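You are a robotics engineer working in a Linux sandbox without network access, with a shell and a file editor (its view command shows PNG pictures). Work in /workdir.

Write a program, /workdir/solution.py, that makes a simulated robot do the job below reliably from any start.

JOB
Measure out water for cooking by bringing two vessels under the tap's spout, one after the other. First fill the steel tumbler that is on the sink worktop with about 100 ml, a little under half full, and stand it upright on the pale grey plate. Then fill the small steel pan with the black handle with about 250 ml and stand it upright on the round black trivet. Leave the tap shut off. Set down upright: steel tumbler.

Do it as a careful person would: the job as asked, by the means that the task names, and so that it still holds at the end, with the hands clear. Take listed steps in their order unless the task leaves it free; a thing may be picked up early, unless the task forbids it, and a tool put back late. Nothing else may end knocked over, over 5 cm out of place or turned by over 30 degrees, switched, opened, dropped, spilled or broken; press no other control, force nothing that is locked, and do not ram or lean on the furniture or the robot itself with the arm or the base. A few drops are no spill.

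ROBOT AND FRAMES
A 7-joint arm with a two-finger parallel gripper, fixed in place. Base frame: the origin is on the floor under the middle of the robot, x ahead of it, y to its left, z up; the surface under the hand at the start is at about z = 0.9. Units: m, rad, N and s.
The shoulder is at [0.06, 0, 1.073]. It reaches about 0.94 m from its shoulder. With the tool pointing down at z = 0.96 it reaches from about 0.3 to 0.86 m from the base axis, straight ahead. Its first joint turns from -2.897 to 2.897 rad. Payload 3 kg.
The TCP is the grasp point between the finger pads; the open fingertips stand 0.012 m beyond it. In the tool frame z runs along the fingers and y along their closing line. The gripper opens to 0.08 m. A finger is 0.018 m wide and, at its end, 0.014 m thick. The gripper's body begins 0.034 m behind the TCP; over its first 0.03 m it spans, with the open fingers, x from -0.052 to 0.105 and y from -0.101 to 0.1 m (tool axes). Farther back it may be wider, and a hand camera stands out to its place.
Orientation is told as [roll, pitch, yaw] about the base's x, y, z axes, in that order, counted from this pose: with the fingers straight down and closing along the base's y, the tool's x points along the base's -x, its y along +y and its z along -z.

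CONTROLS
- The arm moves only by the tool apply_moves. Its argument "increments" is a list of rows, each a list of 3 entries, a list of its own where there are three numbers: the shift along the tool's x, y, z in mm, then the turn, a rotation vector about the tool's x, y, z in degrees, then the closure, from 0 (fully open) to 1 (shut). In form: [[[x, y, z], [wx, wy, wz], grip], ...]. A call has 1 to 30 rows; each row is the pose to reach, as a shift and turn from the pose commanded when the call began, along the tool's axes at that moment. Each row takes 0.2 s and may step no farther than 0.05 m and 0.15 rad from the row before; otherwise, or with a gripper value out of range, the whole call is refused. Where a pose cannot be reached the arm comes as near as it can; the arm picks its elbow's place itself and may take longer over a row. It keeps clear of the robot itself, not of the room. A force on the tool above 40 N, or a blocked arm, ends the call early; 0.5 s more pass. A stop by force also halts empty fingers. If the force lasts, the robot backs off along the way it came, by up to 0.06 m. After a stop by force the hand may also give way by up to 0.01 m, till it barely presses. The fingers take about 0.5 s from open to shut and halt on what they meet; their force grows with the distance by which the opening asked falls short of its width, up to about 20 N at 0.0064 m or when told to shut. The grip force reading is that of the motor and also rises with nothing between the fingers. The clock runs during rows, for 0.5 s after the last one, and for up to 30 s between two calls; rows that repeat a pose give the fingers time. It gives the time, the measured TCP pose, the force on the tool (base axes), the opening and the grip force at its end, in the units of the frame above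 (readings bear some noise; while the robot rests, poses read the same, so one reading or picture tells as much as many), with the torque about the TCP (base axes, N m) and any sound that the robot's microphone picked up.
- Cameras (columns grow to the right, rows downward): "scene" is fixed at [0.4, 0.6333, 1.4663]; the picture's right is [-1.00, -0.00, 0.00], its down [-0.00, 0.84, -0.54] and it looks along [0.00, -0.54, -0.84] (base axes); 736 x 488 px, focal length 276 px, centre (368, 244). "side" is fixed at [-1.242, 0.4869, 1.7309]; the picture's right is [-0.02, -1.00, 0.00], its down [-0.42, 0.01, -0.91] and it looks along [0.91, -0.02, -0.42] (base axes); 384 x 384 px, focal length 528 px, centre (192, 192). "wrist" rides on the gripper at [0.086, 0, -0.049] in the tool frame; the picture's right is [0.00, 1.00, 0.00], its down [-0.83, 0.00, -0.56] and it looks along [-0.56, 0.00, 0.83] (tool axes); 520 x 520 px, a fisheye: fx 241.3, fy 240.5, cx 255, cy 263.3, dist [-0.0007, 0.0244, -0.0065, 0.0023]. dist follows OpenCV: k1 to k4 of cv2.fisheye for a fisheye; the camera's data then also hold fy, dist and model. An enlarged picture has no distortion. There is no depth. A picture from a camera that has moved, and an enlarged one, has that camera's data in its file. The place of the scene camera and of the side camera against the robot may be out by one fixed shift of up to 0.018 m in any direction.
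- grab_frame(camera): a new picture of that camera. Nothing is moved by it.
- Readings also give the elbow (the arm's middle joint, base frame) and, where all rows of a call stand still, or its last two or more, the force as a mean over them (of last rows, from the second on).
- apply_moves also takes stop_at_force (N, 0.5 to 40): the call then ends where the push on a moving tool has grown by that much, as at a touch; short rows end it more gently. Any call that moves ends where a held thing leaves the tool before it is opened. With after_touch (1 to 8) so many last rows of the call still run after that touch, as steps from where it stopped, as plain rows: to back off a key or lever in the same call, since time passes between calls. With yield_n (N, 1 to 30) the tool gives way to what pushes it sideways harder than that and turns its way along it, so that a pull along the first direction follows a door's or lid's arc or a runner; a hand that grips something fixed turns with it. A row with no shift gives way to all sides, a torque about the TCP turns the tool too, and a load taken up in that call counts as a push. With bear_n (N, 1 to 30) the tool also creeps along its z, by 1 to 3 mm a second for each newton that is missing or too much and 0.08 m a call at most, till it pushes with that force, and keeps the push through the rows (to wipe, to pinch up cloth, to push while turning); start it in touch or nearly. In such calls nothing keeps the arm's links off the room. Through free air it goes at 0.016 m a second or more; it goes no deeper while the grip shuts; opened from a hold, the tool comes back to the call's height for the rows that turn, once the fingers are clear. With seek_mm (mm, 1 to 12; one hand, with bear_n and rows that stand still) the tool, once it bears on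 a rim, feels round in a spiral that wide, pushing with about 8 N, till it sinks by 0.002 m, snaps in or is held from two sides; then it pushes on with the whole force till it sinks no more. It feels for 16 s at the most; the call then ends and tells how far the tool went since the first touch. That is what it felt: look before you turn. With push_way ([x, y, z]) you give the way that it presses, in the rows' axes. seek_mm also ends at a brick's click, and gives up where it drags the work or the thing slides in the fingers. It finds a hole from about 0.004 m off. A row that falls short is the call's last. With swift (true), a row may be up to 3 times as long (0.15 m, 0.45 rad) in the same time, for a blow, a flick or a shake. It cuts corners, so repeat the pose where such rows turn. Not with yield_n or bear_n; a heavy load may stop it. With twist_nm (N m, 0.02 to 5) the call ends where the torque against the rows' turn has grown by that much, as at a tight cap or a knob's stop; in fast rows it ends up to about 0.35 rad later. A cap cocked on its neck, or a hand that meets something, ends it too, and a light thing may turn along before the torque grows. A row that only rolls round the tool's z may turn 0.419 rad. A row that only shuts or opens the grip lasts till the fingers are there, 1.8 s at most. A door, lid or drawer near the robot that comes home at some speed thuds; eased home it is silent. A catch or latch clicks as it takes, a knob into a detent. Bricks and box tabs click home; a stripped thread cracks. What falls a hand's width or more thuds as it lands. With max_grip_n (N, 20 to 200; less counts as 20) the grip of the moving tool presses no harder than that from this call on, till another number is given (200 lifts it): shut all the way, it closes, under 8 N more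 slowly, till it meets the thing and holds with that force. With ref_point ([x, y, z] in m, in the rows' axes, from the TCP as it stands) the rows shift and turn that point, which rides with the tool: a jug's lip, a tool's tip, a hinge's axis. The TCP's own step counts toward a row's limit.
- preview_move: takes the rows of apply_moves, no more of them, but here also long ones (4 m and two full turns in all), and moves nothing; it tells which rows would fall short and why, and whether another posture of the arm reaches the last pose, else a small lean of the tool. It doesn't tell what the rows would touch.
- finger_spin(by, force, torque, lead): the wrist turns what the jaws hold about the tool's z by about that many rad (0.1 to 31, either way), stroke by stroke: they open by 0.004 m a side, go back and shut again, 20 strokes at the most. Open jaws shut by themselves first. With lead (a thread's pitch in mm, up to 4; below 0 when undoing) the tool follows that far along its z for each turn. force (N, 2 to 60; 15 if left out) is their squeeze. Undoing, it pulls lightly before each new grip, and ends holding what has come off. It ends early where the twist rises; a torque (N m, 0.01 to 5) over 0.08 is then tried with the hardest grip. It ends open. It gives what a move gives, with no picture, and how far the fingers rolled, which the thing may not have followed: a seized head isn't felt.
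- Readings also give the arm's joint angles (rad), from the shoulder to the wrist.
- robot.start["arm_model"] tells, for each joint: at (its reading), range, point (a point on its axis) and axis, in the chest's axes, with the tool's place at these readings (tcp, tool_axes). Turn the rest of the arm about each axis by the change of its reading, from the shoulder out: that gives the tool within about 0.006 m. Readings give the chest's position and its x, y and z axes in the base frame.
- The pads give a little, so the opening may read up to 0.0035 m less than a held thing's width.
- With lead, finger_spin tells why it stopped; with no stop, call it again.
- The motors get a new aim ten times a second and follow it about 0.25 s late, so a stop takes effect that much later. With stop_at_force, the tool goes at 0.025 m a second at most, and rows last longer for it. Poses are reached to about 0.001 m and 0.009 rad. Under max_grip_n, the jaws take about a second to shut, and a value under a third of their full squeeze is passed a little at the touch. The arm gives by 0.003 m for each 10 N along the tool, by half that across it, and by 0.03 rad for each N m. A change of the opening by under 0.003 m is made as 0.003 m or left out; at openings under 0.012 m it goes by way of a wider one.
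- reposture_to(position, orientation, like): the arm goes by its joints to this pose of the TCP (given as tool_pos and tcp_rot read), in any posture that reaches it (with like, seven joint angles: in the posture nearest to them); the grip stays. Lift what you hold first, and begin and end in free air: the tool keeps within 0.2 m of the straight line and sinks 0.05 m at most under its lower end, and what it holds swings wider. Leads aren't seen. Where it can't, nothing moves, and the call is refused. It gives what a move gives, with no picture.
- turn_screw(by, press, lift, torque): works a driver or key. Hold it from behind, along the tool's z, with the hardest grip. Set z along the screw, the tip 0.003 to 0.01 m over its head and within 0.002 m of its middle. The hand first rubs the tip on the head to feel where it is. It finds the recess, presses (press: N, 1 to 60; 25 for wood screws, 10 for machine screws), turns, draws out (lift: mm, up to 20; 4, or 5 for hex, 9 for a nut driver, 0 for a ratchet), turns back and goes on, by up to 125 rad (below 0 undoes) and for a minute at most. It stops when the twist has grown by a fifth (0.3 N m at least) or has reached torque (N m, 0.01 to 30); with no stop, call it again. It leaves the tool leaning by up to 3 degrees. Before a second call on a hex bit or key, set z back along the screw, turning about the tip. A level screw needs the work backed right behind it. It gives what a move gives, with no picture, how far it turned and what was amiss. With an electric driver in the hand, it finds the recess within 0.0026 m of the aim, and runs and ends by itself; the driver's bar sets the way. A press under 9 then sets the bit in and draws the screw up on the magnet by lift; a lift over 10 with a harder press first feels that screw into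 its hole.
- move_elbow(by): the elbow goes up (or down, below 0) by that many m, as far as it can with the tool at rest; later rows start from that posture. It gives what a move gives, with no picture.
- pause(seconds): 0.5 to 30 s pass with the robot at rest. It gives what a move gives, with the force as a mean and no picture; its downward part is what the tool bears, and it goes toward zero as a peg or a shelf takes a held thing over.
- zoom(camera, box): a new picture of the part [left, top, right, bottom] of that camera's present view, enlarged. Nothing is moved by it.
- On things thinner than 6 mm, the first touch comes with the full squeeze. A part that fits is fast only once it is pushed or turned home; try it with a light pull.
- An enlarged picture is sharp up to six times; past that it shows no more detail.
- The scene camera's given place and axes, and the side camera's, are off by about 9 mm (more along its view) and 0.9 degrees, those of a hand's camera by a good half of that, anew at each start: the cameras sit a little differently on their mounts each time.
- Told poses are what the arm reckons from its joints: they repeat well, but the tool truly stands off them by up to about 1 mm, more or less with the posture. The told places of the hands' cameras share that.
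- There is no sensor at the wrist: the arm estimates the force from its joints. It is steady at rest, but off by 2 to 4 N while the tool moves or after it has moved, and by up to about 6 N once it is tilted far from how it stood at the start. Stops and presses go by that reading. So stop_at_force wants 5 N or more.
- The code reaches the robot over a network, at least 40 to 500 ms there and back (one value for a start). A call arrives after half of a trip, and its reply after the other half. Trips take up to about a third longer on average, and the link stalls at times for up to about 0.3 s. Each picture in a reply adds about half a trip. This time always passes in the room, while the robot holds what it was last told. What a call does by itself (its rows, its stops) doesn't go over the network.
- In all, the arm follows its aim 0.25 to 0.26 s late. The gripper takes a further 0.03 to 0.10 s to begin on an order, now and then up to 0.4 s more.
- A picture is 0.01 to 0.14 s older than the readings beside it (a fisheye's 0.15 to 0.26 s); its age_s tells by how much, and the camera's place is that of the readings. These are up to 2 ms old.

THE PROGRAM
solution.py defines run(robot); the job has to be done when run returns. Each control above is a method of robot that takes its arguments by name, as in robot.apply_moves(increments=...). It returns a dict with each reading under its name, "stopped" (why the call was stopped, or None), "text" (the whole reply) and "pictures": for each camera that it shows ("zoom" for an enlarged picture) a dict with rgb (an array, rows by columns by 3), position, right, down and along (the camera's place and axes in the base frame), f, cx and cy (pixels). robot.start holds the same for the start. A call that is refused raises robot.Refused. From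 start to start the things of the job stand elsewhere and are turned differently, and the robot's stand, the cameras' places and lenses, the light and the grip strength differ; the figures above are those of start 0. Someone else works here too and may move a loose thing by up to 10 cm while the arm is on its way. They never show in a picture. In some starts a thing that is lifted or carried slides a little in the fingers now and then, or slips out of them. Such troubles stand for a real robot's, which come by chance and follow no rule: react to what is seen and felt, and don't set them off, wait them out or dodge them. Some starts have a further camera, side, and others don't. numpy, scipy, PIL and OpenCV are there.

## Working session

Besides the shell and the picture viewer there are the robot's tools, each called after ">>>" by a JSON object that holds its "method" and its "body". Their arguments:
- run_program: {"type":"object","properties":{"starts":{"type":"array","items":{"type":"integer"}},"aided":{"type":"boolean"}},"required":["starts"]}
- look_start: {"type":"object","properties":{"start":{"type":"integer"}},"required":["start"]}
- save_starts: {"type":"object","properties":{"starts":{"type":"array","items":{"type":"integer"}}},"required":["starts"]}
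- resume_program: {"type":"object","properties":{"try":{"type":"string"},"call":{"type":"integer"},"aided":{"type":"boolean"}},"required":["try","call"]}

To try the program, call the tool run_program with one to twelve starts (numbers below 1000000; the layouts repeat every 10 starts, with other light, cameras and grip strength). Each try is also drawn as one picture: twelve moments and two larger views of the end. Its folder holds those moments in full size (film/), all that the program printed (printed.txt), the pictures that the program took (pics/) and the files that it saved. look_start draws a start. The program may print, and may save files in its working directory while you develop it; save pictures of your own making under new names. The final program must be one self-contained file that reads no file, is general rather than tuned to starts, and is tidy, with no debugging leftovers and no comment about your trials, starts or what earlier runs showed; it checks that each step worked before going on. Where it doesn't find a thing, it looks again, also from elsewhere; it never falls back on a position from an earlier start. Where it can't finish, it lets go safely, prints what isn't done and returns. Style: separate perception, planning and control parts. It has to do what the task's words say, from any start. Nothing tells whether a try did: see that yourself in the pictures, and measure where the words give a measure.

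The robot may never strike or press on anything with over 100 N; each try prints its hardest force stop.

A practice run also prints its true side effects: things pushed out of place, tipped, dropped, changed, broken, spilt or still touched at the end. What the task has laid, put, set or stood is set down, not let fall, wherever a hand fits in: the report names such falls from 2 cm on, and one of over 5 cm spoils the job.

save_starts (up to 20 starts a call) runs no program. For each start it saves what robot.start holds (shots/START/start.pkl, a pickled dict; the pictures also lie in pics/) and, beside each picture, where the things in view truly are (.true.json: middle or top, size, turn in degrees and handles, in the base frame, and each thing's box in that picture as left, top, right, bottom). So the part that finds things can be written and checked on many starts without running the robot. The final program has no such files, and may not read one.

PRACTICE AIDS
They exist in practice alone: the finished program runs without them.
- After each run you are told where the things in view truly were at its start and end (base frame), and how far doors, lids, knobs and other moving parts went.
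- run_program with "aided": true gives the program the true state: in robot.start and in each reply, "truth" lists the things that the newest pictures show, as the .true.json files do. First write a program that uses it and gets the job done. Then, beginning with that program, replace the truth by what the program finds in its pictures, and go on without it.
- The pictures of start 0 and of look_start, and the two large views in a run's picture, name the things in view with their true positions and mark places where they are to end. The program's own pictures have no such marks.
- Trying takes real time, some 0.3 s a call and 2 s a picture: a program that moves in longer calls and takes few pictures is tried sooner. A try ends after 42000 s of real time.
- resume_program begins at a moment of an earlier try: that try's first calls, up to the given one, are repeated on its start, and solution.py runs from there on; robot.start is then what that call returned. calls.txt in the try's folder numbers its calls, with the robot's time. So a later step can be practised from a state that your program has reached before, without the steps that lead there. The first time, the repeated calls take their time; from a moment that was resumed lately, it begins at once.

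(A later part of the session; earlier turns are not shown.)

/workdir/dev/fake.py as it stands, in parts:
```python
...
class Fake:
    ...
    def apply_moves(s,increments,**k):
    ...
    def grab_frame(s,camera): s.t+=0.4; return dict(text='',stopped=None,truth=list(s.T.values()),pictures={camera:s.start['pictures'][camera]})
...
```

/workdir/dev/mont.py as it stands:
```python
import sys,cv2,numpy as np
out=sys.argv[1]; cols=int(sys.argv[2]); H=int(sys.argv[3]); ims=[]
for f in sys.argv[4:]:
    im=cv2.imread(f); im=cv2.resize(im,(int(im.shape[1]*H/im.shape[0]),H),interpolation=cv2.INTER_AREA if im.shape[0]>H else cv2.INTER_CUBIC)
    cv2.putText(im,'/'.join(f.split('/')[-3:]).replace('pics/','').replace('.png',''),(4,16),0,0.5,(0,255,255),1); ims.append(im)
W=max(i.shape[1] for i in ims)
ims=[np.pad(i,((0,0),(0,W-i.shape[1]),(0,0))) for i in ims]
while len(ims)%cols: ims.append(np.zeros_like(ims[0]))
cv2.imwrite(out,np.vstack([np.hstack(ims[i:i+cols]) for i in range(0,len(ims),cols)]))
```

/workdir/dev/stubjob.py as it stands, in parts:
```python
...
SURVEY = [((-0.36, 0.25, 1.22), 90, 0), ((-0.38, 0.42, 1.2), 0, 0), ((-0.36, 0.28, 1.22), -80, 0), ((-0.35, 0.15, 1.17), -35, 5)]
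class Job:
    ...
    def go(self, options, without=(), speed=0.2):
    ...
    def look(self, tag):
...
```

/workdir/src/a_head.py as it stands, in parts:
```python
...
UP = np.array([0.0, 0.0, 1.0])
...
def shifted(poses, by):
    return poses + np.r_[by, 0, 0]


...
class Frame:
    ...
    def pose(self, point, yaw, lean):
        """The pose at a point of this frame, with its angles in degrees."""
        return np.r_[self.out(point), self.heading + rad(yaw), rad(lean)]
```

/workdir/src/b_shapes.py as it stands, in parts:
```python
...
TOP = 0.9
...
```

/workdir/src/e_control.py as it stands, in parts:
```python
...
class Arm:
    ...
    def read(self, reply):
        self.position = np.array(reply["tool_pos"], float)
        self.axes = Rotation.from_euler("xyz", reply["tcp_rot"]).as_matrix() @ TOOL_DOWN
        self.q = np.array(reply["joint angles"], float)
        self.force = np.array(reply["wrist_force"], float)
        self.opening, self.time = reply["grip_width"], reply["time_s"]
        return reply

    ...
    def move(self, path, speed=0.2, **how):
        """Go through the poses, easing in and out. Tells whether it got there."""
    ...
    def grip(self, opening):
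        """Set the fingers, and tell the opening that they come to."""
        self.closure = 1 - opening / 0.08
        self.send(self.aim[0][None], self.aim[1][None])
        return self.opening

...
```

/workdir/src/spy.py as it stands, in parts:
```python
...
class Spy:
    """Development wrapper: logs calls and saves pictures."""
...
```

View /workdir/v/m.png

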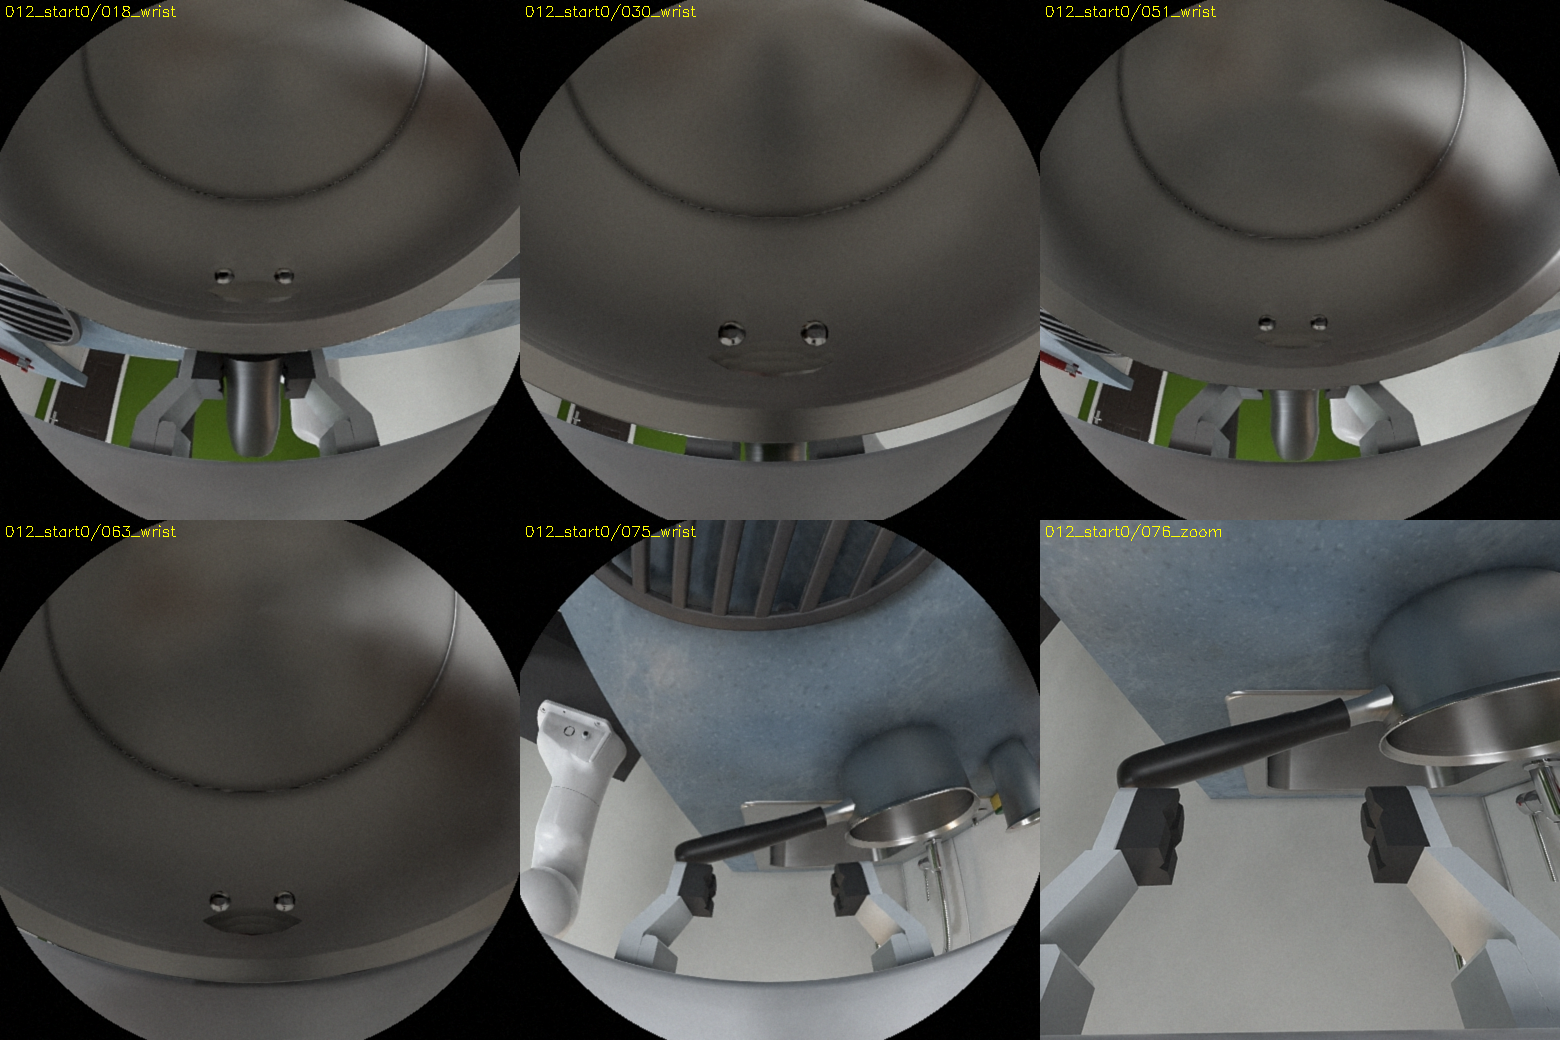

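```bash
cd /workdir; cat > dev/e6.py <<'E'

def run(robot):
    job = Job(Spy(robot))
    arm = job.arm
    job.go([[job.sink.pose(*SURVEY[1])]])
    arm.grip(0.056)
    def rows(ds, **kw):
        R = arm.aim[1]
        arm.read(job.robot.apply_moves(increments=[[(np.array(d) @ R * 1000).tolist(), [0, 0, 0], 1.0] for d in ds], **kw))
    for r, z, lean in ((0.105, 0.043, -8), (0.105, 0.043, -2), (0.105, 0.064, 8)):
        print('=== r z lean', r, z, lean)
        job.look('s')
        pan = job.things['pan']
        p = pan.frame.pose((-r, 0, TOP + z), 0, lean)
        job.go([[shifted(p, 0.1 * UP), p]], without=('pan',))
        job.look('hover')
        arm.move(shifted(p, 0.02 * UP), 0.1)
        print('reached', arm.move(p, 0.05, stop_at_force=6))
        arm.grip(0.0)
        arm.move(shifted(arm.pose, 0.04 * UP), 0.05)
        job.look('lifted')
        job.robot.grab_frame(camera='scene')
        rows([(0, 0, 0.1), (0, 0, 0.1), (0, 0, 0), (0, 0, 0), (0, 0, 0.1), (0, 0, 0), (0, 0, 0)], swift=True)
        print(job.robot.truth['milk pan'])
        arm.move(shifted(p, -0.004 * UP), 0.03, stop_at_force=8)
        arm.grip(0.056)
        arm.move(shifted(arm.pose, 0.12 * UP), 0.1)
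E
cd src; cat a_head.py b_shapes.py ../dev/see0.py d_plan.py e_control.py spy.py ../dev/stubjob.py ../dev/e6.py > ../solution.py
```

```text
(no output)
```

>>> {"method": "run_program", "body": {"starts": [0], "aided": true}}

```text
start 0: the program ran to its end; ended at 73 s after 41 calls; force stops 0; side effects: none; picture: runs/013_start0/film.png
truly, at the start (base frame, m): steel tumbler middle [0.403, 0.591, 0.947], turned -50.0 degrees; side plate middle [0.218, 0.697, 0.911], turned 38.0 degrees; milk pan middle [0.27, 0.402, 0.949], turned -135.0 degrees; trivet middle [0.062, 0.52, 0.909], turned -58.0 degrees; washing-up liquid middle [0.481, 0.707, 1.012], turned -45.0 degrees; mixer jar middle [0.095, 0.951, 1.153], turned -45.0 degrees
truly, at the end (base frame, m): steel tumbler middle [0.403, 0.591, 0.947], turned -50.0 degrees; side plate middle [0.218, 0.697, 0.911], turned 38.0 degrees; milk pan middle [0.277, 0.413, 0.949], turned -135.0 degrees; trivet middle [0.062, 0.52, 0.909], turned -58.0 degrees; washing-up liquid middle [0.481, 0.707, 1.012], turned -45.0 degrees; sponge middle [0.555, 0.626, 0.918]; plug middle [0.638, 0.539, 0.916], turned -45.0 degrees
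4 -0.22 -0.14  2.66 -0.14  0.57  0.43]
  #30 apply t 54.5 (61s) p [0.2573, 0.3885, 1.0638] r [-0.003, -0.142, 0.789] F [-1.6, 0.8, -2.2] T [-0.09, -0.06, -0.11] w 0.0559 0.0 q [1.24, -0.4, -0.12, 2.54, -0.12, 0.87, 0.41]  
hover
  #31 grab_frame (62s) {'camera': 'wrist'}
  #32 apply t 57.1 (64s) p [0.2587, 0.388, 0.9839] r [-0.002, -0.14, 0.787] F [-0.5, -0.2, 0.6] T [-0.04, -0.13, -0.03] w 0.0559 0.1 q [1.22, -0.26, -0.11, 2.65, -0.13, 0.63, 0.42]  
  #33 apply t 59.0 (65s) p [0.2573, 0.3869, 0.9644] r [0.003, -0.134, 0.787] F [2.6, 0.3, -0.8] T [-0.12, 0.39, 0.07] w 0.0559 0.1 q [1.21, -0.22, -0.11, 2.66, -0.12, 0.57, 0.41] {'stop_at_force': 6} 
reached True
  #34 apply t 60.7 (67s) p [0.2571, 0.387, 0.9646] r [0.005, -0.134, 0.778] F [2.5, 1.2, -1.1] T [-0.14, 0.5, 0.12] w 0.0242 20.6 q [1.21, -0.22, -0.11, 2.66, -0.12, 0.57, 0.42]  
  #35 apply t 62.9 (71s) p [0.2581, 0.388, 1.0037] r [-0.002, -0.14, 0.78] F [2.1, -1.6, -3.9] T [-0.17, 0.4, -0.05] w 0.0242 20.0 q [1.26, -0.31, -0.15, 2.62, -0.14, 0.7, 0.44]  
      TRUE milk pan [0.278, 0.412, 0.987] tilt 3 yaw -135.0 now None in tool [-0.028  0.003  0.021]
lifted
  #36 grab_frame (72s) {'camera': 'wrist'}
  #37 grab_frame (73s) {'camera': 'scene'}
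  #38 apply t 66.0 (76s) p [0.2582, 0.3882, 1.0041] r [0.0, -0.141, 0.78] F [0.6, -0.3, -4.3] T [-0.24, 0.38, 0.07] w 0.0242 20.0 q [1.24, -0.31, -0.13, 2.62, -0.13, 0.69, 0.43] {'swift': True} 
      TRUE milk pan [0.277, 0.411, 0.978] tilt 7 yaw -135.0 now None in tool [-0.025  0.003  0.03 ]
{'name': 'milk pan', 'centre': [0.277, 0.411, 0.978], 'size': [0.288, 0.145, 0.098], 'yaw': -135.0, 'tilt': 7, 'foot_top_z': [0.913, 1.044], 'handles': [[0.221, 0.352, 1.015]]}
  #39 apply t 68.6 (80s) p [0.2578, 0.388, 0.9721] r [0.0, -0.155, 0.789] F [0.4, -0.8, -0.6] T [0.0, 0.07, -0.11] w 0.0239 19.8 q [1.23, -0.24, -0.13, 2.67, -0.14, 0.57, 0.43] {'stop_at_force': 8} stopped in row 9: the force on the tool changed by as much as was asked; the commanded pose now lies on the row's line, as far along as the tool got
      TRUE milk pan [0.277, 0.413, 0.949] tilt 0 yaw -135.0 now None in tool [-0.027  0.004  0.028]
  #40 apply t 69.8 (82s) p [0.2579, 0.3882, 0.9723] r [0.0, -0.143, 0.789] F [1.1, -0.1, 1.5] T [-0.02, 0.15, -0.04] w 0.0559 0.1 q [1.23, -0.24, -0.13, 2.66, -0.13, 0.59, 0.42]  
  #41 apply t 72.4 (84s) p [0.2593, 0.3887, 1.092] r [0.006, -0.128, 0.782] F [1.2, 0.0, -0.8] T [-0.03, 0.1, -0.08] w 0.0559 0.1 q [1.22, -0.42, -0.1, 2.48, -0.09, 0.96, 0.39]
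```

```bash
cd /workdir; cut -c1-230 runs/013_start0/printed.txt | sed 's/ q \[[^]]*\]//' | grep -v grab_frame; R=runs/013_start0/pics; python3 dev/mont.py v/m.png 4 400 $(ls $R/*.png | tail -n +4)
```

```text
  #0 start t 0.0 (0s) p [0.1661, 0.5233, 1.1955] r [0.0, 0.0, 0.0] F [0.0, 0.0, 0.0] T [0.0, 0.0, 0.0] w 0.08 0.1  
   plan cost 3.6 clear 0.049 at [0, 1, 3] swivel 0.13 end -0.08 [0.214 0.434 1.2  ] [44.  0.] [ 1.32 -0.32 -0.08  2.08 -0.02  1.38  0.48]
  #1 apply t 5.0 (5s) p [0.2142, 0.4338, 1.1998] r [0.003, 0.0, 0.766] F [0.8, 0.0, -1.9] T [0.03, 0.04, -0.11] w 0.08 0.2  
  #2 apply t 6.2 (6s) p [0.214, 0.4338, 1.1998] r [-0.002, -0.005, 0.766] F [0.2, 0.0, -2.5] T [0.05, -0.1, -0.2] w 0.0559 0.1  
=== r z lean 0.105 0.043 -8
s
   plan cost 8.4 clear 0.030 at [26, 0, 36] swivel 0.19 end -0.19 [0.251 0.378 0.943] [45. -8.] [ 1.28 -0.1  -0.19  2.53  0.03  0.85  0.28]
  #4 apply t 9.9 (11s) p [0.2512, 0.3778, 1.0432] r [-0.002, 0.134, 0.791] F [0.7, -0.6, -1.9] T [0.1, 0.16, 0.0] w 0.0559 0.1  
hover
  #6 apply t 12.6 (13s) p [0.2504, 0.3776, 0.9629] r [-0.002, 0.146, 0.78] F [-1.2, -0.9, 1.2] T [0.05, -0.15, -0.09] w 0.0559 0.0  
  #7 apply t 14.5 (14s) p [0.2514, 0.3777, 0.9433] r [0.004, 0.14, 0.79] F [0.5, -0.9, -0.3] T [0.15, 0.07, 0.0] w 0.0559 0.0 {'stop_at_force': 6} 
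reached True
  #8 apply t 16.0 (16s) p [0.2513, 0.3776, 0.9428] r [0.004, 0.142, 0.79] F [0.5, -2.2, 0.2] T [0.27, 0.13, -0.02] w 0.0005 20.1  
  #9 apply t 18.2 (18s) p [0.2505, 0.3777, 0.9827] r [-0.003, 0.14, 0.78] F [-1.1, -0.6, -3.7] T [-0.08, 0.15, -0.04] w 0.0 19.6  
      TRUE milk pan [0.27, 0.402, 0.99] tilt 1 yaw -135.0 now None in tool [-0.03   0.004 -0.012]
lifted
  #12 apply t 21.4 (23s) p [0.2503, 0.3776, 0.984] r [-0.002, 0.147, 0.78] F [-0.5, 0.2, -4.4] T [-0.26, 0.22, -0.08] w 0.0 17.5 {'swift': True} 
      TRUE milk pan [0.271, 0.403, 0.994] tilt 5 yaw -135.0 now None in tool [-0.031  0.003 -0.015]
{'name': 'milk pan', 'centre': [0.271, 0.403, 0.994], 'size': [0.288, 0.145, 0.098], 'yaw': -135.0, 'tilt': 5, 'foot_top_z': [0.932, 1.056], 'handles': [[0.212, 0.339, 1.014]]}
  #13 apply t 24.3 (26s) p [0.2506, 0.3781, 0.9386] r [-0.003, 0.141, 0.789] F [3.1, 0.2, -3.7] T [-0.29, 0.49, -0.06] w 0.0 17.3 {'stop_at_force': 8} 
      TRUE milk pan [0.271, 0.404, 0.949] tilt 5 yaw -134.0 now None in tool [-0.031  0.004 -0.015]
  #14 apply t 25.7 (28s) p [0.2509, 0.3786, 0.9395] r [0.004, 0.139, 0.791] F [3.0, -0.9, 1.2] T [0.06, 0.28, -0.12] w 0.0559 0.1  
      TRUE milk pan [0.275, 0.409, 0.949] tilt 0 yaw -135.0 now None in tool [-0.037  0.004 -0.015]
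  #15 apply t 28.3 (30s) p [0.2511, 0.3774, 1.0596] r [0.003, 0.14, 0.782] F [-0.5, -1.2, 0.7] T [0.14, -0.04, -0.08] w 0.0559 0.0  
=== r z lean 0.105 0.043 -2
s
   plan cost 8.3 clear 0.030 at [26, 0, 39] swivel 0.19 end -0.19 [0.256 0.385 0.943] [45. -2.] [ 1.28 -0.13 -0.19  2.58 -0.02  0.72  0.33]
  #17 apply t 31.9 (34s) p [0.2561, 0.3851, 1.043] r [0.0, 0.035, 0.789] F [0.7, -2.9, -1.3] T [0.19, 0.03, -0.03] w 0.0559 0.0  
hover
  #19 apply t 34.6 (37s) p [0.2557, 0.3853, 0.9633] r [0.0, 0.035, 0.787] F [-2.3, -1.4, -1.1] T [0.15, -0.17, -0.05] w 0.0559 0.0  
  #20 apply t 36.5 (39s) p [0.2561, 0.3852, 0.943] r [0.0, 0.036, 0.789] F [0.7, -1.0, 0.5] T [0.03, 0.18, -0.07] w 0.0559 0.1 {'stop_at_force': 6} 
reached True
  #21 apply t 38.4 (41s) p [0.2559, 0.3847, 0.9435] r [0.002, 0.039, 0.782] F [-0.2, -0.5, -1.4] T [-0.21, 0.24, -0.06] w 0.0007 19.4  
      TRUE milk pan [0.275, 0.409, 0.952] tilt 2 yaw -135.0 now None in tool [-0.03   0.004 -0.01 ]
  #22 apply t 41.4 (44s) p [0.2557, 0.3844, 0.9828] r [0.004, 0.033, 0.782] F [0.2, -0.7, -4.1] T [-0.22, 0.18, -0.08] w 0.0007 19.6  
      TRUE milk pan [0.275, 0.409, 0.991] tilt 3 yaw -136.0 now None in tool [-0.031  0.004 -0.009]
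lifted
  #25 apply t 44.4 (49s) p [0.2557, 0.3846, 0.9837] r [-0.001, 0.032, 0.78] F [0.0, -1.2, -5.0] T [-0.17, 0.28, -0.16] w 0.0007 19.5 {'swift': True} 
{'name': 'milk pan', 'centre': [0.275, 0.409, 0.992], 'size': [0.288, 0.145, 0.098], 'yaw': -136.0, 'tilt': 3, 'foot_top_z': [0.935, 1.05], 'handles': [[0.216, 0.345, 1.016]]}
  #26 apply t 47.3 (53s) p [0.2565, 0.3852, 0.9402] r [-0.003, 0.028, 0.779] F [1.5, -1.7, -0.7] T [-0.03, 0.39, -0.07] w 0.0007 20.8 {'stop_at_force': 8} 
      TRUE milk pan [0.276, 0.41, 0.949] tilt 3 yaw -136.0 now None in tool [-0.031  0.004 -0.01 ]
  #27 apply t 48.7 (55s) p [0.2565, 0.3854, 0.9392] r [-0.005, 0.032, 0.779] F [2.2, -1.6, 1.7] T [0.08, 0.4, -0.07] w 0.0559 0.0  
  #28 apply t 51.3 (57s) p [0.2559, 0.3849, 1.0576] r [0.0, 0.038, 0.787] F [-2.5, -0.8, -2.3] T [0.04, -0.19, 0.01] w 0.0559 0.1  
      TRUE milk pan [0.277, 0.412, 0.949] tilt 0 yaw -135.0 now None in tool [-0.038  0.004  0.107]
=== r z lean 0.105 0.064 8
s
   plan cost 5.4 clear 0.051 at [26, 0, 36] swivel 0.16 end -0.14 [0.258 0.388 0.964] [45.  8.] [ 1.24 -0.22 -0.14  2.66 -0.14  0.57  0.43]
  #30 apply t 54.5 (61s) p [0.2573, 0.3885, 1.0638] r [-0.003, -0.142, 0.789] F [-1.6, 0.8, -2.2] T [-0.09, -0.06, -0.11] w 0.0559 0.0  
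hover
  #32 apply t 57.1 (64s) p [0.2587, 0.388, 0.9839] r [-0.002, -0.14, 0.787] F [-0.5, -0.2, 0.6] T [-0.04, -0.13, -0.03] w 0.0559 0.1  
  #33 apply t 59.0 (65s) p [0.2573, 0.3869, 0.9644] r [0.003, -0.134, 0.787] F [2.6, 0.3, -0.8] T [-0.12, 0.39, 0.07] w 0.0559 0.1 {'stop_at_force': 6} 
reached True
  #34 apply t 60.7 (67s) p [0.2571, 0.387, 0.9646] r [0.005, -0.134, 0.778] F [2.5, 1.2, -1.1] T [-0.14, 0.5, 0.12] w 0.0242 20.6  
  #35 apply t 62.9 (71s) p [0.2581, 0.388, 1.0037] r [-0.002, -0.14, 0.78] F [2.1, -1.6, -3.9] T [-0.17, 0.4, -0.05] w 0.0242 20.0  
      TRUE milk pan [0.278, 0.412, 0.987] tilt 3 yaw -135.0 now None in tool [-0.028  0.003  0.021]
lifted
  #38 apply t 66.0 (76s) p [0.2582, 0.3882, 1.0041] r [0.0, -0.141, 0.78] F [0.6, -0.3, -4.3] T [-0.24, 0.38, 0.07] w 0.0242 20.0 {'swift': True} 
      TRUE milk pan [0.277, 0.411, 0.978] tilt 7 yaw -135.0 now None in tool [-0.025  0.003  0.03 ]
{'name': 'milk pan', 'centre': [0.277, 0.411, 0.978], 'size': [0.288, 0.145, 0.098], 'yaw': -135.0, 'tilt': 7, 'foot_top_z': [0.913, 1.044], 'handles': [[0.221, 0.352, 1.015]]}
  #39 apply t 68.6 (80s) p [0.2578, 0.388, 0.9721] r [0.0, -0.155, 0.789] F [0.4, -0.8, -0.6] T [0.0, 0.07, -0.11] w 0.0239 19.8 {'stop_at_force': 8} stopped in row 9: the force on t
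      TRUE milk pan [0.277, 0.413, 0.949] tilt 0 yaw -135.0 now None in tool [-0.027  0.004  0.028]
  #40 apply t 69.8 (82s) p [0.2579, 0.3882, 0.9723] r [0.0, -0.143, 0.789] F [1.1, -0.1, 1.5] T [-0.02, 0.15, -0.04] w 0.0559 0.1  
  #41 apply t 72.4 (84s) p [0.2593, 0.3887, 1.092] r [0.006, -0.128, 0.782] F [1.2, 0.0, -0.8] T [-0.03, 0.1, -0.08] w 0.0559 0.1  
```

View /workdir/v/m.png

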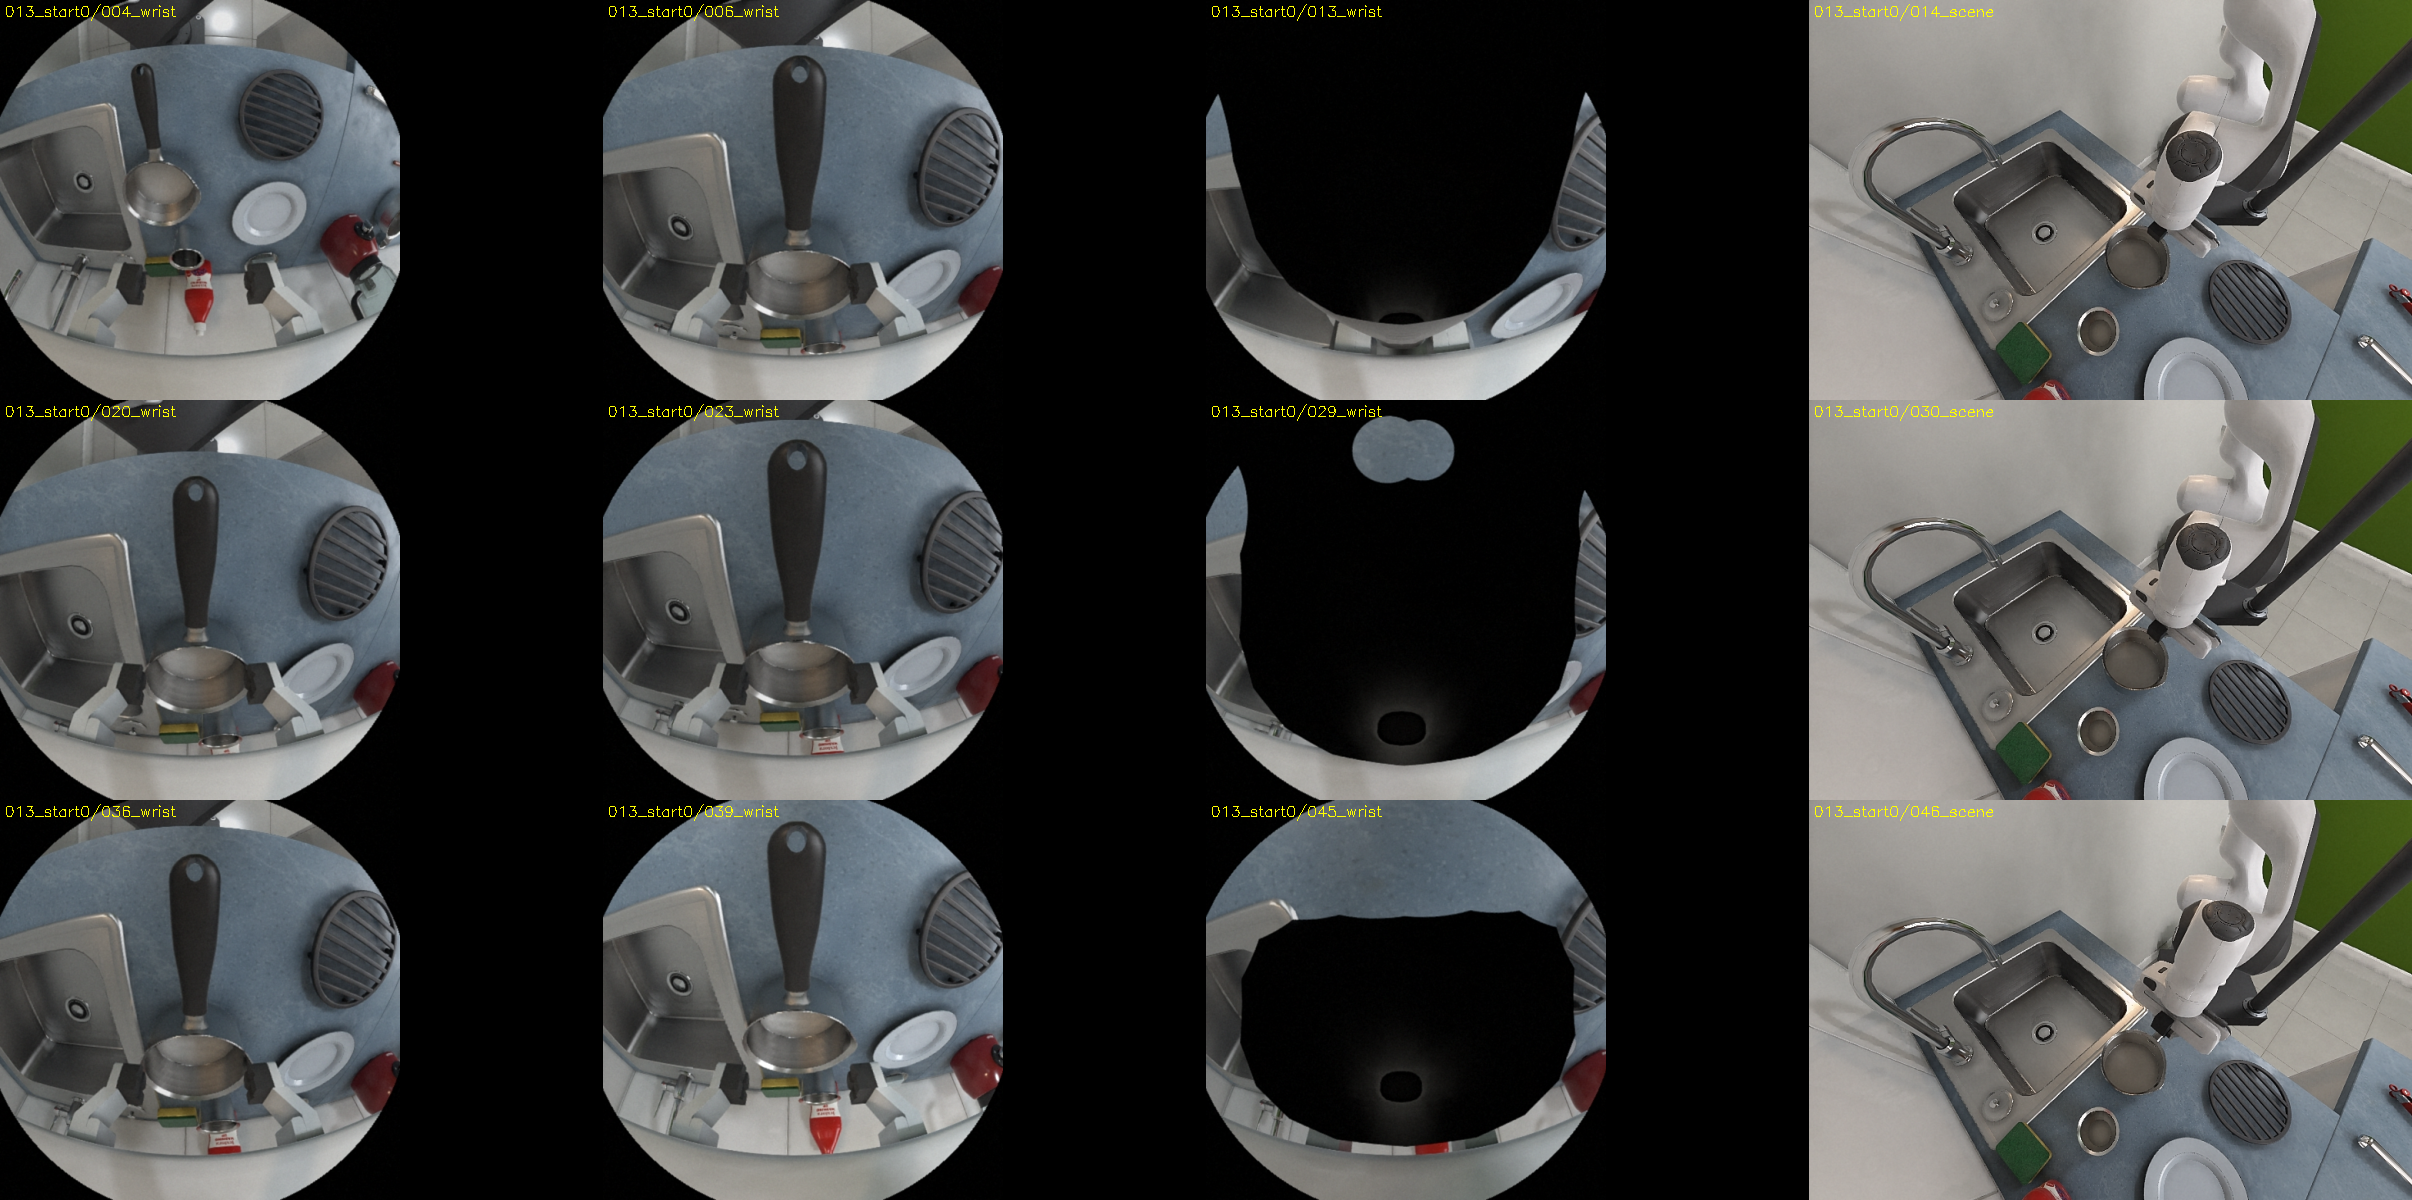

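```bash
cd /workdir; python3 - <<'E'
s=open('dev/e6.py').read()
s=s.replace("((0.105, 0.043, -8), (0.105, 0.043, -2), (0.105, 0.064, 8))","((0.125, 0.047, 5), (0.14, 0.050, 0), (0.14, 0.048, 5), (0.16, 0.052, 3))").replace("TOP + z), 0, lean)","TOP + z), 180, lean)").replace("        job.robot.grab_frame(camera='scene')\n","")
s=s.replace("        job.look('s')\n","        job.look('s')\n").replace("        job.look('hover')\n","").replace("        job.look('lifted')\n","        print(job.robot.truth['milk pan'])\n        job.look('lifted')\n")
open('dev/e6.py','w').write(s)
E
cd src; cat a_head.py b_shapes.py ../dev/see0.py d_plan.py e_control.py spy.py ../dev/stubjob.py ../dev/e6.py > ../solution.py
```

```text
(no output)
```

>>> {"method": "run_program", "body": {"starts": [0], "aided": true}}

```text
start 0: the program ran to its end; ended at 97 s after 48 calls; force stops 0; side effects: none; picture: runs/014_start0/film.png
truly, at the start (base frame, m): steel tumbler middle [0.403, 0.591, 0.947], turned -50.0 degrees; side plate middle [0.218, 0.697, 0.911], turned 38.0 degrees; milk pan middle [0.27, 0.402, 0.949], turned -135.0 degrees; trivet middle [0.062, 0.52, 0.909], turned -58.0 degrees; washing-up liquid middle [0.481, 0.707, 1.012], turned -45.0 degrees; mixer jar middle [0.095, 0.951, 1.153], turned -45.0 degrees
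truly, at the end (base frame, m): steel tumbler middle [0.403, 0.591, 0.947], turned -50.0 degrees; side plate middle [0.218, 0.697, 0.911], turned 38.0 degrees; milk pan middle [0.267, 0.406, 0.949], turned -132.0 degrees; trivet middle [0.062, 0.52, 0.909], turned -58.0 degrees
truly, parts that move: tap spout turns from 0 (shut) to 60 (open) degrees: 0 at the start, 0 to 0 on the way, 0 at the end
 r [0.002, -0.054, -2.3] F [1.7, -1.8, -0.7] T [0.23, 0.27, 0.0] w 0.0559 0.1 q [1.12, -0.48, 0.02, 2.6, 0.03, 1.08, -2.86]  
  #40 apply t 82.0 (92s) p [0.2146, 0.3426, 0.9715] r [0.0, -0.052, -2.306] F [1.0, -0.3, -0.6] T [-0.03, 0.2, 0.04] w 0.0559 0.2 q [1.12, -0.35, 0.02, 2.71, 0.03, 0.83, -2.86]  
  #41 apply t 83.8 (94s) p [0.2141, 0.3419, 0.9524] r [0.0, -0.052, -2.306] F [-2.2, 0.6, 0.6] T [-0.11, -0.14, 0.01] w 0.0559 0.0 q [1.12, -0.31, 0.02, 2.73, 0.03, 0.77, -2.86] {'stop_at_force': 6} 
      TRUE milk pan [0.267, 0.406, 0.949] tilt 2 yaw -132.0 now None in tool [ 0.083 -0.004 -0.001]
reached True
  #42 apply t 85.2 (96s) p [0.2141, 0.3419, 0.9528] r [0.0, -0.054, -2.304] F [-2.0, 0.9, 0.2] T [-0.14, -0.11, 0.01] w 0.0076 20.2 q [1.12, -0.31, 0.02, 2.73, 0.03, 0.77, -2.86]  
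  #43 apply t 87.4 (99s) p [0.2135, 0.3416, 0.9913] r [0.002, -0.059, -2.297] F [0.3, 0.1, -4.4] T [-0.44, 0.29, -0.07] w 0.0076 20.3 q [1.12, -0.39, 0.02, 2.69, 0.03, 0.9, -2.86]  
      TRUE milk pan [0.264, 0.403, 0.977] tilt 5 yaw -132.0 now None in tool [ 0.08  -0.003  0.01 ]
{'name': 'milk pan', 'centre': [0.264, 0.403, 0.977], 'size': [0.288, 0.145, 0.098], 'yaw': -132.0, 'tilt': 5, 'foot_top_z': [0.915, 1.039], 'handles': [[0.212, 0.339, 1.011]]}
lifted
  #44 grab_frame (100s) {'camera': 'wrist'}
  #45 apply t 90.0 (103s) p [0.2133, 0.3416, 0.9915] r [0.0, -0.049, -2.299] F [-1.7, -0.9, -4.8] T [-0.16, 0.23, -0.02] w 0.0076 20.4 q [1.13, -0.39, 0.02, 2.7, 0.03, 0.89, -2.86] {'swift': True} 
{'name': 'milk pan', 'centre': [0.264, 0.403, 0.978], 'size': [0.288, 0.145, 0.098], 'yaw': -132.0, 'tilt': 4, 'foot_top_z': [0.917, 1.039], 'handles': [[0.211, 0.339, 1.011]]}
  #46 apply t 92.9 (107s) p [0.2142, 0.3426, 0.9564] r [-0.009, -0.024, -2.308] F [1.1, -1.6, -1.1] T [0.13, 0.23, 0.01] w 0.0076 19.9 q [1.13, -0.33, 0.02, 2.75, 0.03, 0.74, -2.86] {'stop_at_force': 8} stopped in row 10: the force on the tool changed by as much as was asked; the commanded pose now lies on the row's line, as far along as the tool got
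      TRUE milk pan [0.267, 0.405, 0.949] tilt 0 yaw -132.0 now None in tool [ 0.082 -0.003  0.005]
  #47 apply t 94.1 (109s) p [0.2145, 0.3427, 0.9563] r [-0.007, -0.047, -2.307] F [1.9, -0.6, 0.8] T [0.13, 0.24, -0.15] w 0.0566 0.0 q [1.13, -0.32, 0.01, 2.73, 0.04, 0.77, -2.86]  
  #48 apply t 96.7 (112s) p [0.2152, 0.3447, 1.0757] r [0.005, -0.071, -2.3] F [-0.3, -1.5, 1.7] T [0.2, 0.08, -0.08] w 0.0566 0.0 q [1.13, -0.48, 0.01, 2.53, 0.02, 1.16, -2.86]
```

```bash
cd /workdir; cut -c1-230 runs/014_start0/printed.txt | sed 's/ q \[[^]]*\]//; s/ T \[[^]]*\]//' | grep -v -E 'grab_frame|plan'; R=runs/014_start0/pics; python3 dev/mont.py v/m.png 4 400 $(ls $R/*.png | tail -n +4)
```

```text
  #0 start t 0.0 (0s) p [0.1661, 0.5233, 1.1955] r [0.0, 0.0, 0.0] F [0.0, 0.0, 0.0] w 0.08 0.1  
  #1 apply t 5.3 (6s) p [0.2135, 0.4335, 1.2005] r [0.0, -0.005, 0.764] F [0.9, -0.5, -1.1] w 0.08 0.2  
  #2 apply t 6.5 (7s) p [0.2137, 0.4336, 1.2003] r [0.0, -0.003, 0.771] F [1.5, -1.0, -1.1] w 0.0559 0.1  
=== r z lean 0.125 0.047 5
s
  #4 apply t 12.0 (12s) p [0.2981, 0.477, 1.1047] r [0.004, 0.031, 2.358] F [-1.0, 1.1, -1.0] w 0.0559 0.1  
  #5 apply t 16.0 (15s) p [0.2361, 0.3635, 1.0477] r [0.002, -0.089, -2.36] F [0.9, -1.0, -1.6] w 0.0559 0.0  
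  #6 apply t 18.1 (17s) p [0.237, 0.3641, 0.967] r [0.002, -0.089, -2.361] F [-1.2, -0.6, 0.6] w 0.0559 0.1  
  #7 apply t 20.0 (19s) p [0.2371, 0.3633, 0.9462] r [-0.003, -0.084, -2.353] F [0.8, -1.8, 0.5] w 0.0559 0.0 {'stop_at_force': 6} 
reached True
  #8 apply t 21.4 (20s) p [0.2371, 0.3632, 0.9464] r [-0.003, -0.084, -2.353] F [-1.2, -2.6, 2.5] w 0.0037 19.7  
  #9 apply t 23.6 (22s) p [0.2365, 0.3634, 0.9875] r [0.004, -0.093, -2.354] F [2.2, -1.3, -3.6] w 0.0039 19.3  
      TRUE milk pan [0.268, 0.401, 0.984] tilt 6 yaw -134.0 now None in tool [ 0.049 -0.004 -0.001]
{'name': 'milk pan', 'centre': [0.268, 0.401, 0.984], 'size': [0.288, 0.145, 0.098], 'yaw': -134.0, 'tilt': 6, 'foot_top_z': [0.919, 1.048], 'handles': [[0.213, 0.34, 1.02]]}
lifted
  #11 apply t 26.2 (26s) p [0.2361, 0.3636, 0.9876] r [0.004, -0.087, -2.355] F [0.8, -0.3, -3.6] w 0.0039 19.7 {'swift': True} 
{'name': 'milk pan', 'centre': [0.267, 0.401, 0.984], 'size': [0.288, 0.145, 0.098], 'yaw': -134.0, 'tilt': 6, 'foot_top_z': [0.919, 1.048], 'handles': [[0.213, 0.34, 1.02]]}
  #12 apply t 29.4 (30s) p [0.2364, 0.3645, 0.9474] r [0.002, -0.066, -2.356] F [-1.5, -1.0, -1.8] w 0.0039 19.7 {'stop_at_force': 8} stopped in row 10: the fo
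      TRUE milk pan [0.269, 0.403, 0.949] tilt 0 yaw -134.0 now None in tool [ 0.05  -0.004 -0.005]
  #13 apply t 30.8 (31s) p [0.2365, 0.3649, 0.9469] r [-0.003, -0.082, -2.354] F [-1.3, -1.4, -0.9] w 0.0561 0.0  
  #14 apply t 33.3 (33s) p [0.238, 0.3653, 1.067] r [-0.009, -0.1, -2.353] F [0.1, -0.5, -1.3] w 0.0561 0.1  
=== r z lean 0.14 0.05 0
s
   upright [ 1.11 -0.38 -0.    2.46  0.03  1.14 -2.83] gap 0.071 dev 0.002
  #16 repos t 35.3 (35s) p [0.2365, 0.3643, 1.0672] r [0.0, -0.089, -2.354] F [-0.2, -1.5, -1.9] w 0.0561 0.1 {'position': [0.2364, 0.3645, 1.0674000000000001],
  #17 apply t 38.2 (38s) p [0.2259, 0.355, 1.0496] r [0.0, 0.004, -2.341] F [0.5, -1.8, -0.4] w 0.0561 0.1  
  #18 apply t 40.4 (40s) p [0.226, 0.354, 0.9704] r [0.0, 0.002, -2.341] F [-0.9, -2.6, -0.9] w 0.0561 0.2  
  #19 apply t 42.2 (42s) p [0.2253, 0.3537, 0.9506] r [0.0, 0.002, -2.341] F [0.2, -2.4, 0.5] w 0.0561 0.1 {'stop_at_force': 6} 
reached True
  #20 apply t 43.6 (44s) p [0.2252, 0.3533, 0.9512] r [0.002, -0.002, -2.341] F [-1.3, -3.2, 0.7] w 0.0062 20.0  
  #21 apply t 45.8 (47s) p [0.2266, 0.3553, 0.9896] r [0.005, -0.007, -2.335] F [1.0, -1.1, -5.1] w 0.0062 20.4  
      TRUE milk pan [0.268, 0.406, 0.985] tilt 1 yaw -133.0 now None in tool [ 0.065 -0.005  0.004]
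{'name': 'milk pan', 'centre': [0.268, 0.406, 0.985], 'size': [0.288, 0.145, 0.098], 'yaw': -133.0, 'tilt': 1, 'foot_top_z': [0.933, 1.037], 'handles': [[0.213, 0.342, 1.014]]}
lifted
  #23 apply t 48.5 (52s) p [0.2263, 0.3552, 0.9891] r [0.0, -0.02, -2.335] F [-0.2, -0.3, -4.9] w 0.0062 19.9 {'swift': True} 
{'name': 'milk pan', 'centre': [0.268, 0.406, 0.983], 'size': [0.288, 0.145, 0.098], 'yaw': -133.0, 'tilt': 2, 'foot_top_z': [0.928, 1.038], 'handles': [[0.213, 0.342, 1.013]]}
  #24 apply t 51.6 (55s) p [0.2255, 0.3547, 0.9526] r [-0.003, 0.018, -2.335] F [-1.8, -2.1, 0.0] w 0.0062 20.4 {'stop_at_force': 8} stopped in row 10: the force 
      TRUE milk pan [0.268, 0.406, 0.949] tilt 0 yaw -133.0 now None in tool [ 0.066 -0.005  0.005]
  #25 apply t 53.5 (58s) p [0.2255, 0.3546, 0.9528] r [-0.005, 0.016, -2.335] F [-3.2, -1.4, 1.0] w 0.0561 0.1  
  #26 apply t 56.1 (60s) p [0.2267, 0.3555, 1.071] r [-0.005, -0.017, -2.346] F [2.1, -0.8, -0.9] w 0.0561 0.0  
=== r z lean 0.14 0.048 5
s
  #28 apply t 59.7 (64s) p [0.226, 0.3544, 1.0479] r [0.002, -0.089, -2.321] F [0.4, -1.4, -2.8] w 0.0561 0.0  
  #29 apply t 61.9 (66s) p [0.2258, 0.3549, 0.9684] r [0.002, -0.091, -2.321] F [-0.2, -2.0, -1.0] w 0.0561 0.0  
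  #30 apply t 63.7 (68s) p [0.2258, 0.3546, 0.9488] r [-0.005, -0.084, -2.321] F [-0.3, -1.5, 0.3] w 0.0561 0.0 {'stop_at_force': 6} 
reached True
  #31 apply t 65.1 (70s) p [0.2256, 0.3544, 0.9488] r [-0.004, -0.084, -2.321] F [-1.6, -2.0, 0.5] w 0.0057 18.4  
  #32 apply t 67.3 (73s) p [0.2243, 0.3542, 0.987] r [0.005, -0.086, -2.316] F [-0.4, -0.4, -4.3] w 0.006 19.8  
      TRUE milk pan [0.263, 0.404, 0.978] tilt 6 yaw -132.0 now None in tool [ 0.063 -0.005  0.004]
{'name': 'milk pan', 'centre': [0.263, 0.404, 0.978], 'size': [0.288, 0.145, 0.098], 'yaw': -132.0, 'tilt': 6, 'foot_top_z': [0.914, 1.041], 'handles': [[0.211, 0.34, 1.013]]}
lifted
  #34 apply t 69.9 (77s) p [0.2249, 0.3547, 0.9876] r [0.005, -0.084, -2.315] F [0.6, -3.0, -4.7] w 0.006 19.6 {'swift': True} 
{'name': 'milk pan', 'centre': [0.264, 0.404, 0.978], 'size': [0.288, 0.145, 0.098], 'yaw': -132.0, 'tilt': 6, 'foot_top_z': [0.913, 1.042], 'handles': [[0.212, 0.34, 1.014]]}
  #35 apply t 72.8 (81s) p [0.2264, 0.3555, 0.9516] r [0.002, -0.085, -2.325] F [-0.9, -2.7, -1.7] w 0.006 20.2 {'stop_at_force': 8} stopped in row 10: the force
      TRUE milk pan [0.268, 0.407, 0.949] tilt 0 yaw -132.0 now None in tool [ 0.066 -0.005 -0.003]
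  #36 apply t 74.2 (83s) p [0.2264, 0.3554, 0.9517] r [0.002, -0.085, -2.325] F [-0.3, -2.4, -0.8] w 0.0559 0.1  
  #37 apply t 76.8 (85s) p [0.2271, 0.3551, 1.0714] r [-0.005, -0.089, -2.323] F [-0.5, 1.0, -1.9] w 0.0559 0.1  
=== r z lean 0.16 0.052 3
s
  #39 apply t 79.8 (89s) p [0.2137, 0.3418, 1.0522] r [0.002, -0.054, -2.3] F [1.7, -1.8, -0.7] w 0.0559 0.1  
  #40 apply t 82.0 (92s) p [0.2146, 0.3426, 0.9715] r [0.0, -0.052, -2.306] F [1.0, -0.3, -0.6] w 0.0559 0.2  
  #41 apply t 83.8 (94s) p [0.2141, 0.3419, 0.9524] r [0.0, -0.052, -2.306] F [-2.2, 0.6, 0.6] w 0.0559 0.0 {'stop_at_force': 6} 
      TRUE milk pan [0.267, 0.406, 0.949] tilt 2 yaw -132.0 now None in tool [ 0.083 -0.004 -0.001]
reached True
  #42 apply t 85.2 (96s) p [0.2141, 0.3419, 0.9528] r [0.0, -0.054, -2.304] F [-2.0, 0.9, 0.2] w 0.0076 20.2  
  #43 apply t 87.4 (99s) p [0.2135, 0.3416, 0.9913] r [0.002, -0.059, -2.297] F [0.3, 0.1, -4.4] w 0.0076 20.3  
      TRUE milk pan [0.264, 0.403, 0.977] tilt 5 yaw -132.0 now None in tool [ 0.08  -0.003  0.01 ]
{'name': 'milk pan', 'centre': [0.264, 0.403, 0.977], 'size': [0.288, 0.145, 0.098], 'yaw': -132.0, 'tilt': 5, 'foot_top_z': [0.915, 1.039], 'handles': [[0.212, 0.339, 1.011]]}
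lifted
  #45 apply t 90.0 (103s) p [0.2133, 0.3416, 0.9915] r [0.0, -0.049, -2.299] F [-1.7, -0.9, -4.8] w 0.0076 20.4 {'swift': True} 
{'name': 'milk pan', 'centre': [0.264, 0.403, 0.978], 'size': [0.288, 0.145, 0.098], 'yaw': -132.0, 'tilt': 4, 'foot_top_z': [0.917, 1.039], 'handles': [[0.211, 0.339, 1.011]]}
  #46 apply t 92.9 (107s) p [0.2142, 0.3426, 0.9564] r [-0.009, -0.024, -2.308] F [1.1, -1.6, -1.1] w 0.0076 19.9 {'stop_at_force': 8} stopped in row 10: the forc
      TRUE milk pan [0.267, 0.405, 0.949] tilt 0 yaw -132.0 now None in tool [ 0.082 -0.003  0.005]
  #47 apply t 94.1 (109s) p [0.2145, 0.3427, 0.9563] r [-0.007, -0.047, -2.307] F [1.9, -0.6, 0.8] w 0.0566 0.0  
  #48 apply t 96.7 (112s) p [0.2152, 0.3447, 1.0757] r [0.005, -0.071, -2.3] F [-0.3, -1.5, 1.7] w 0.0566 0.0  
```

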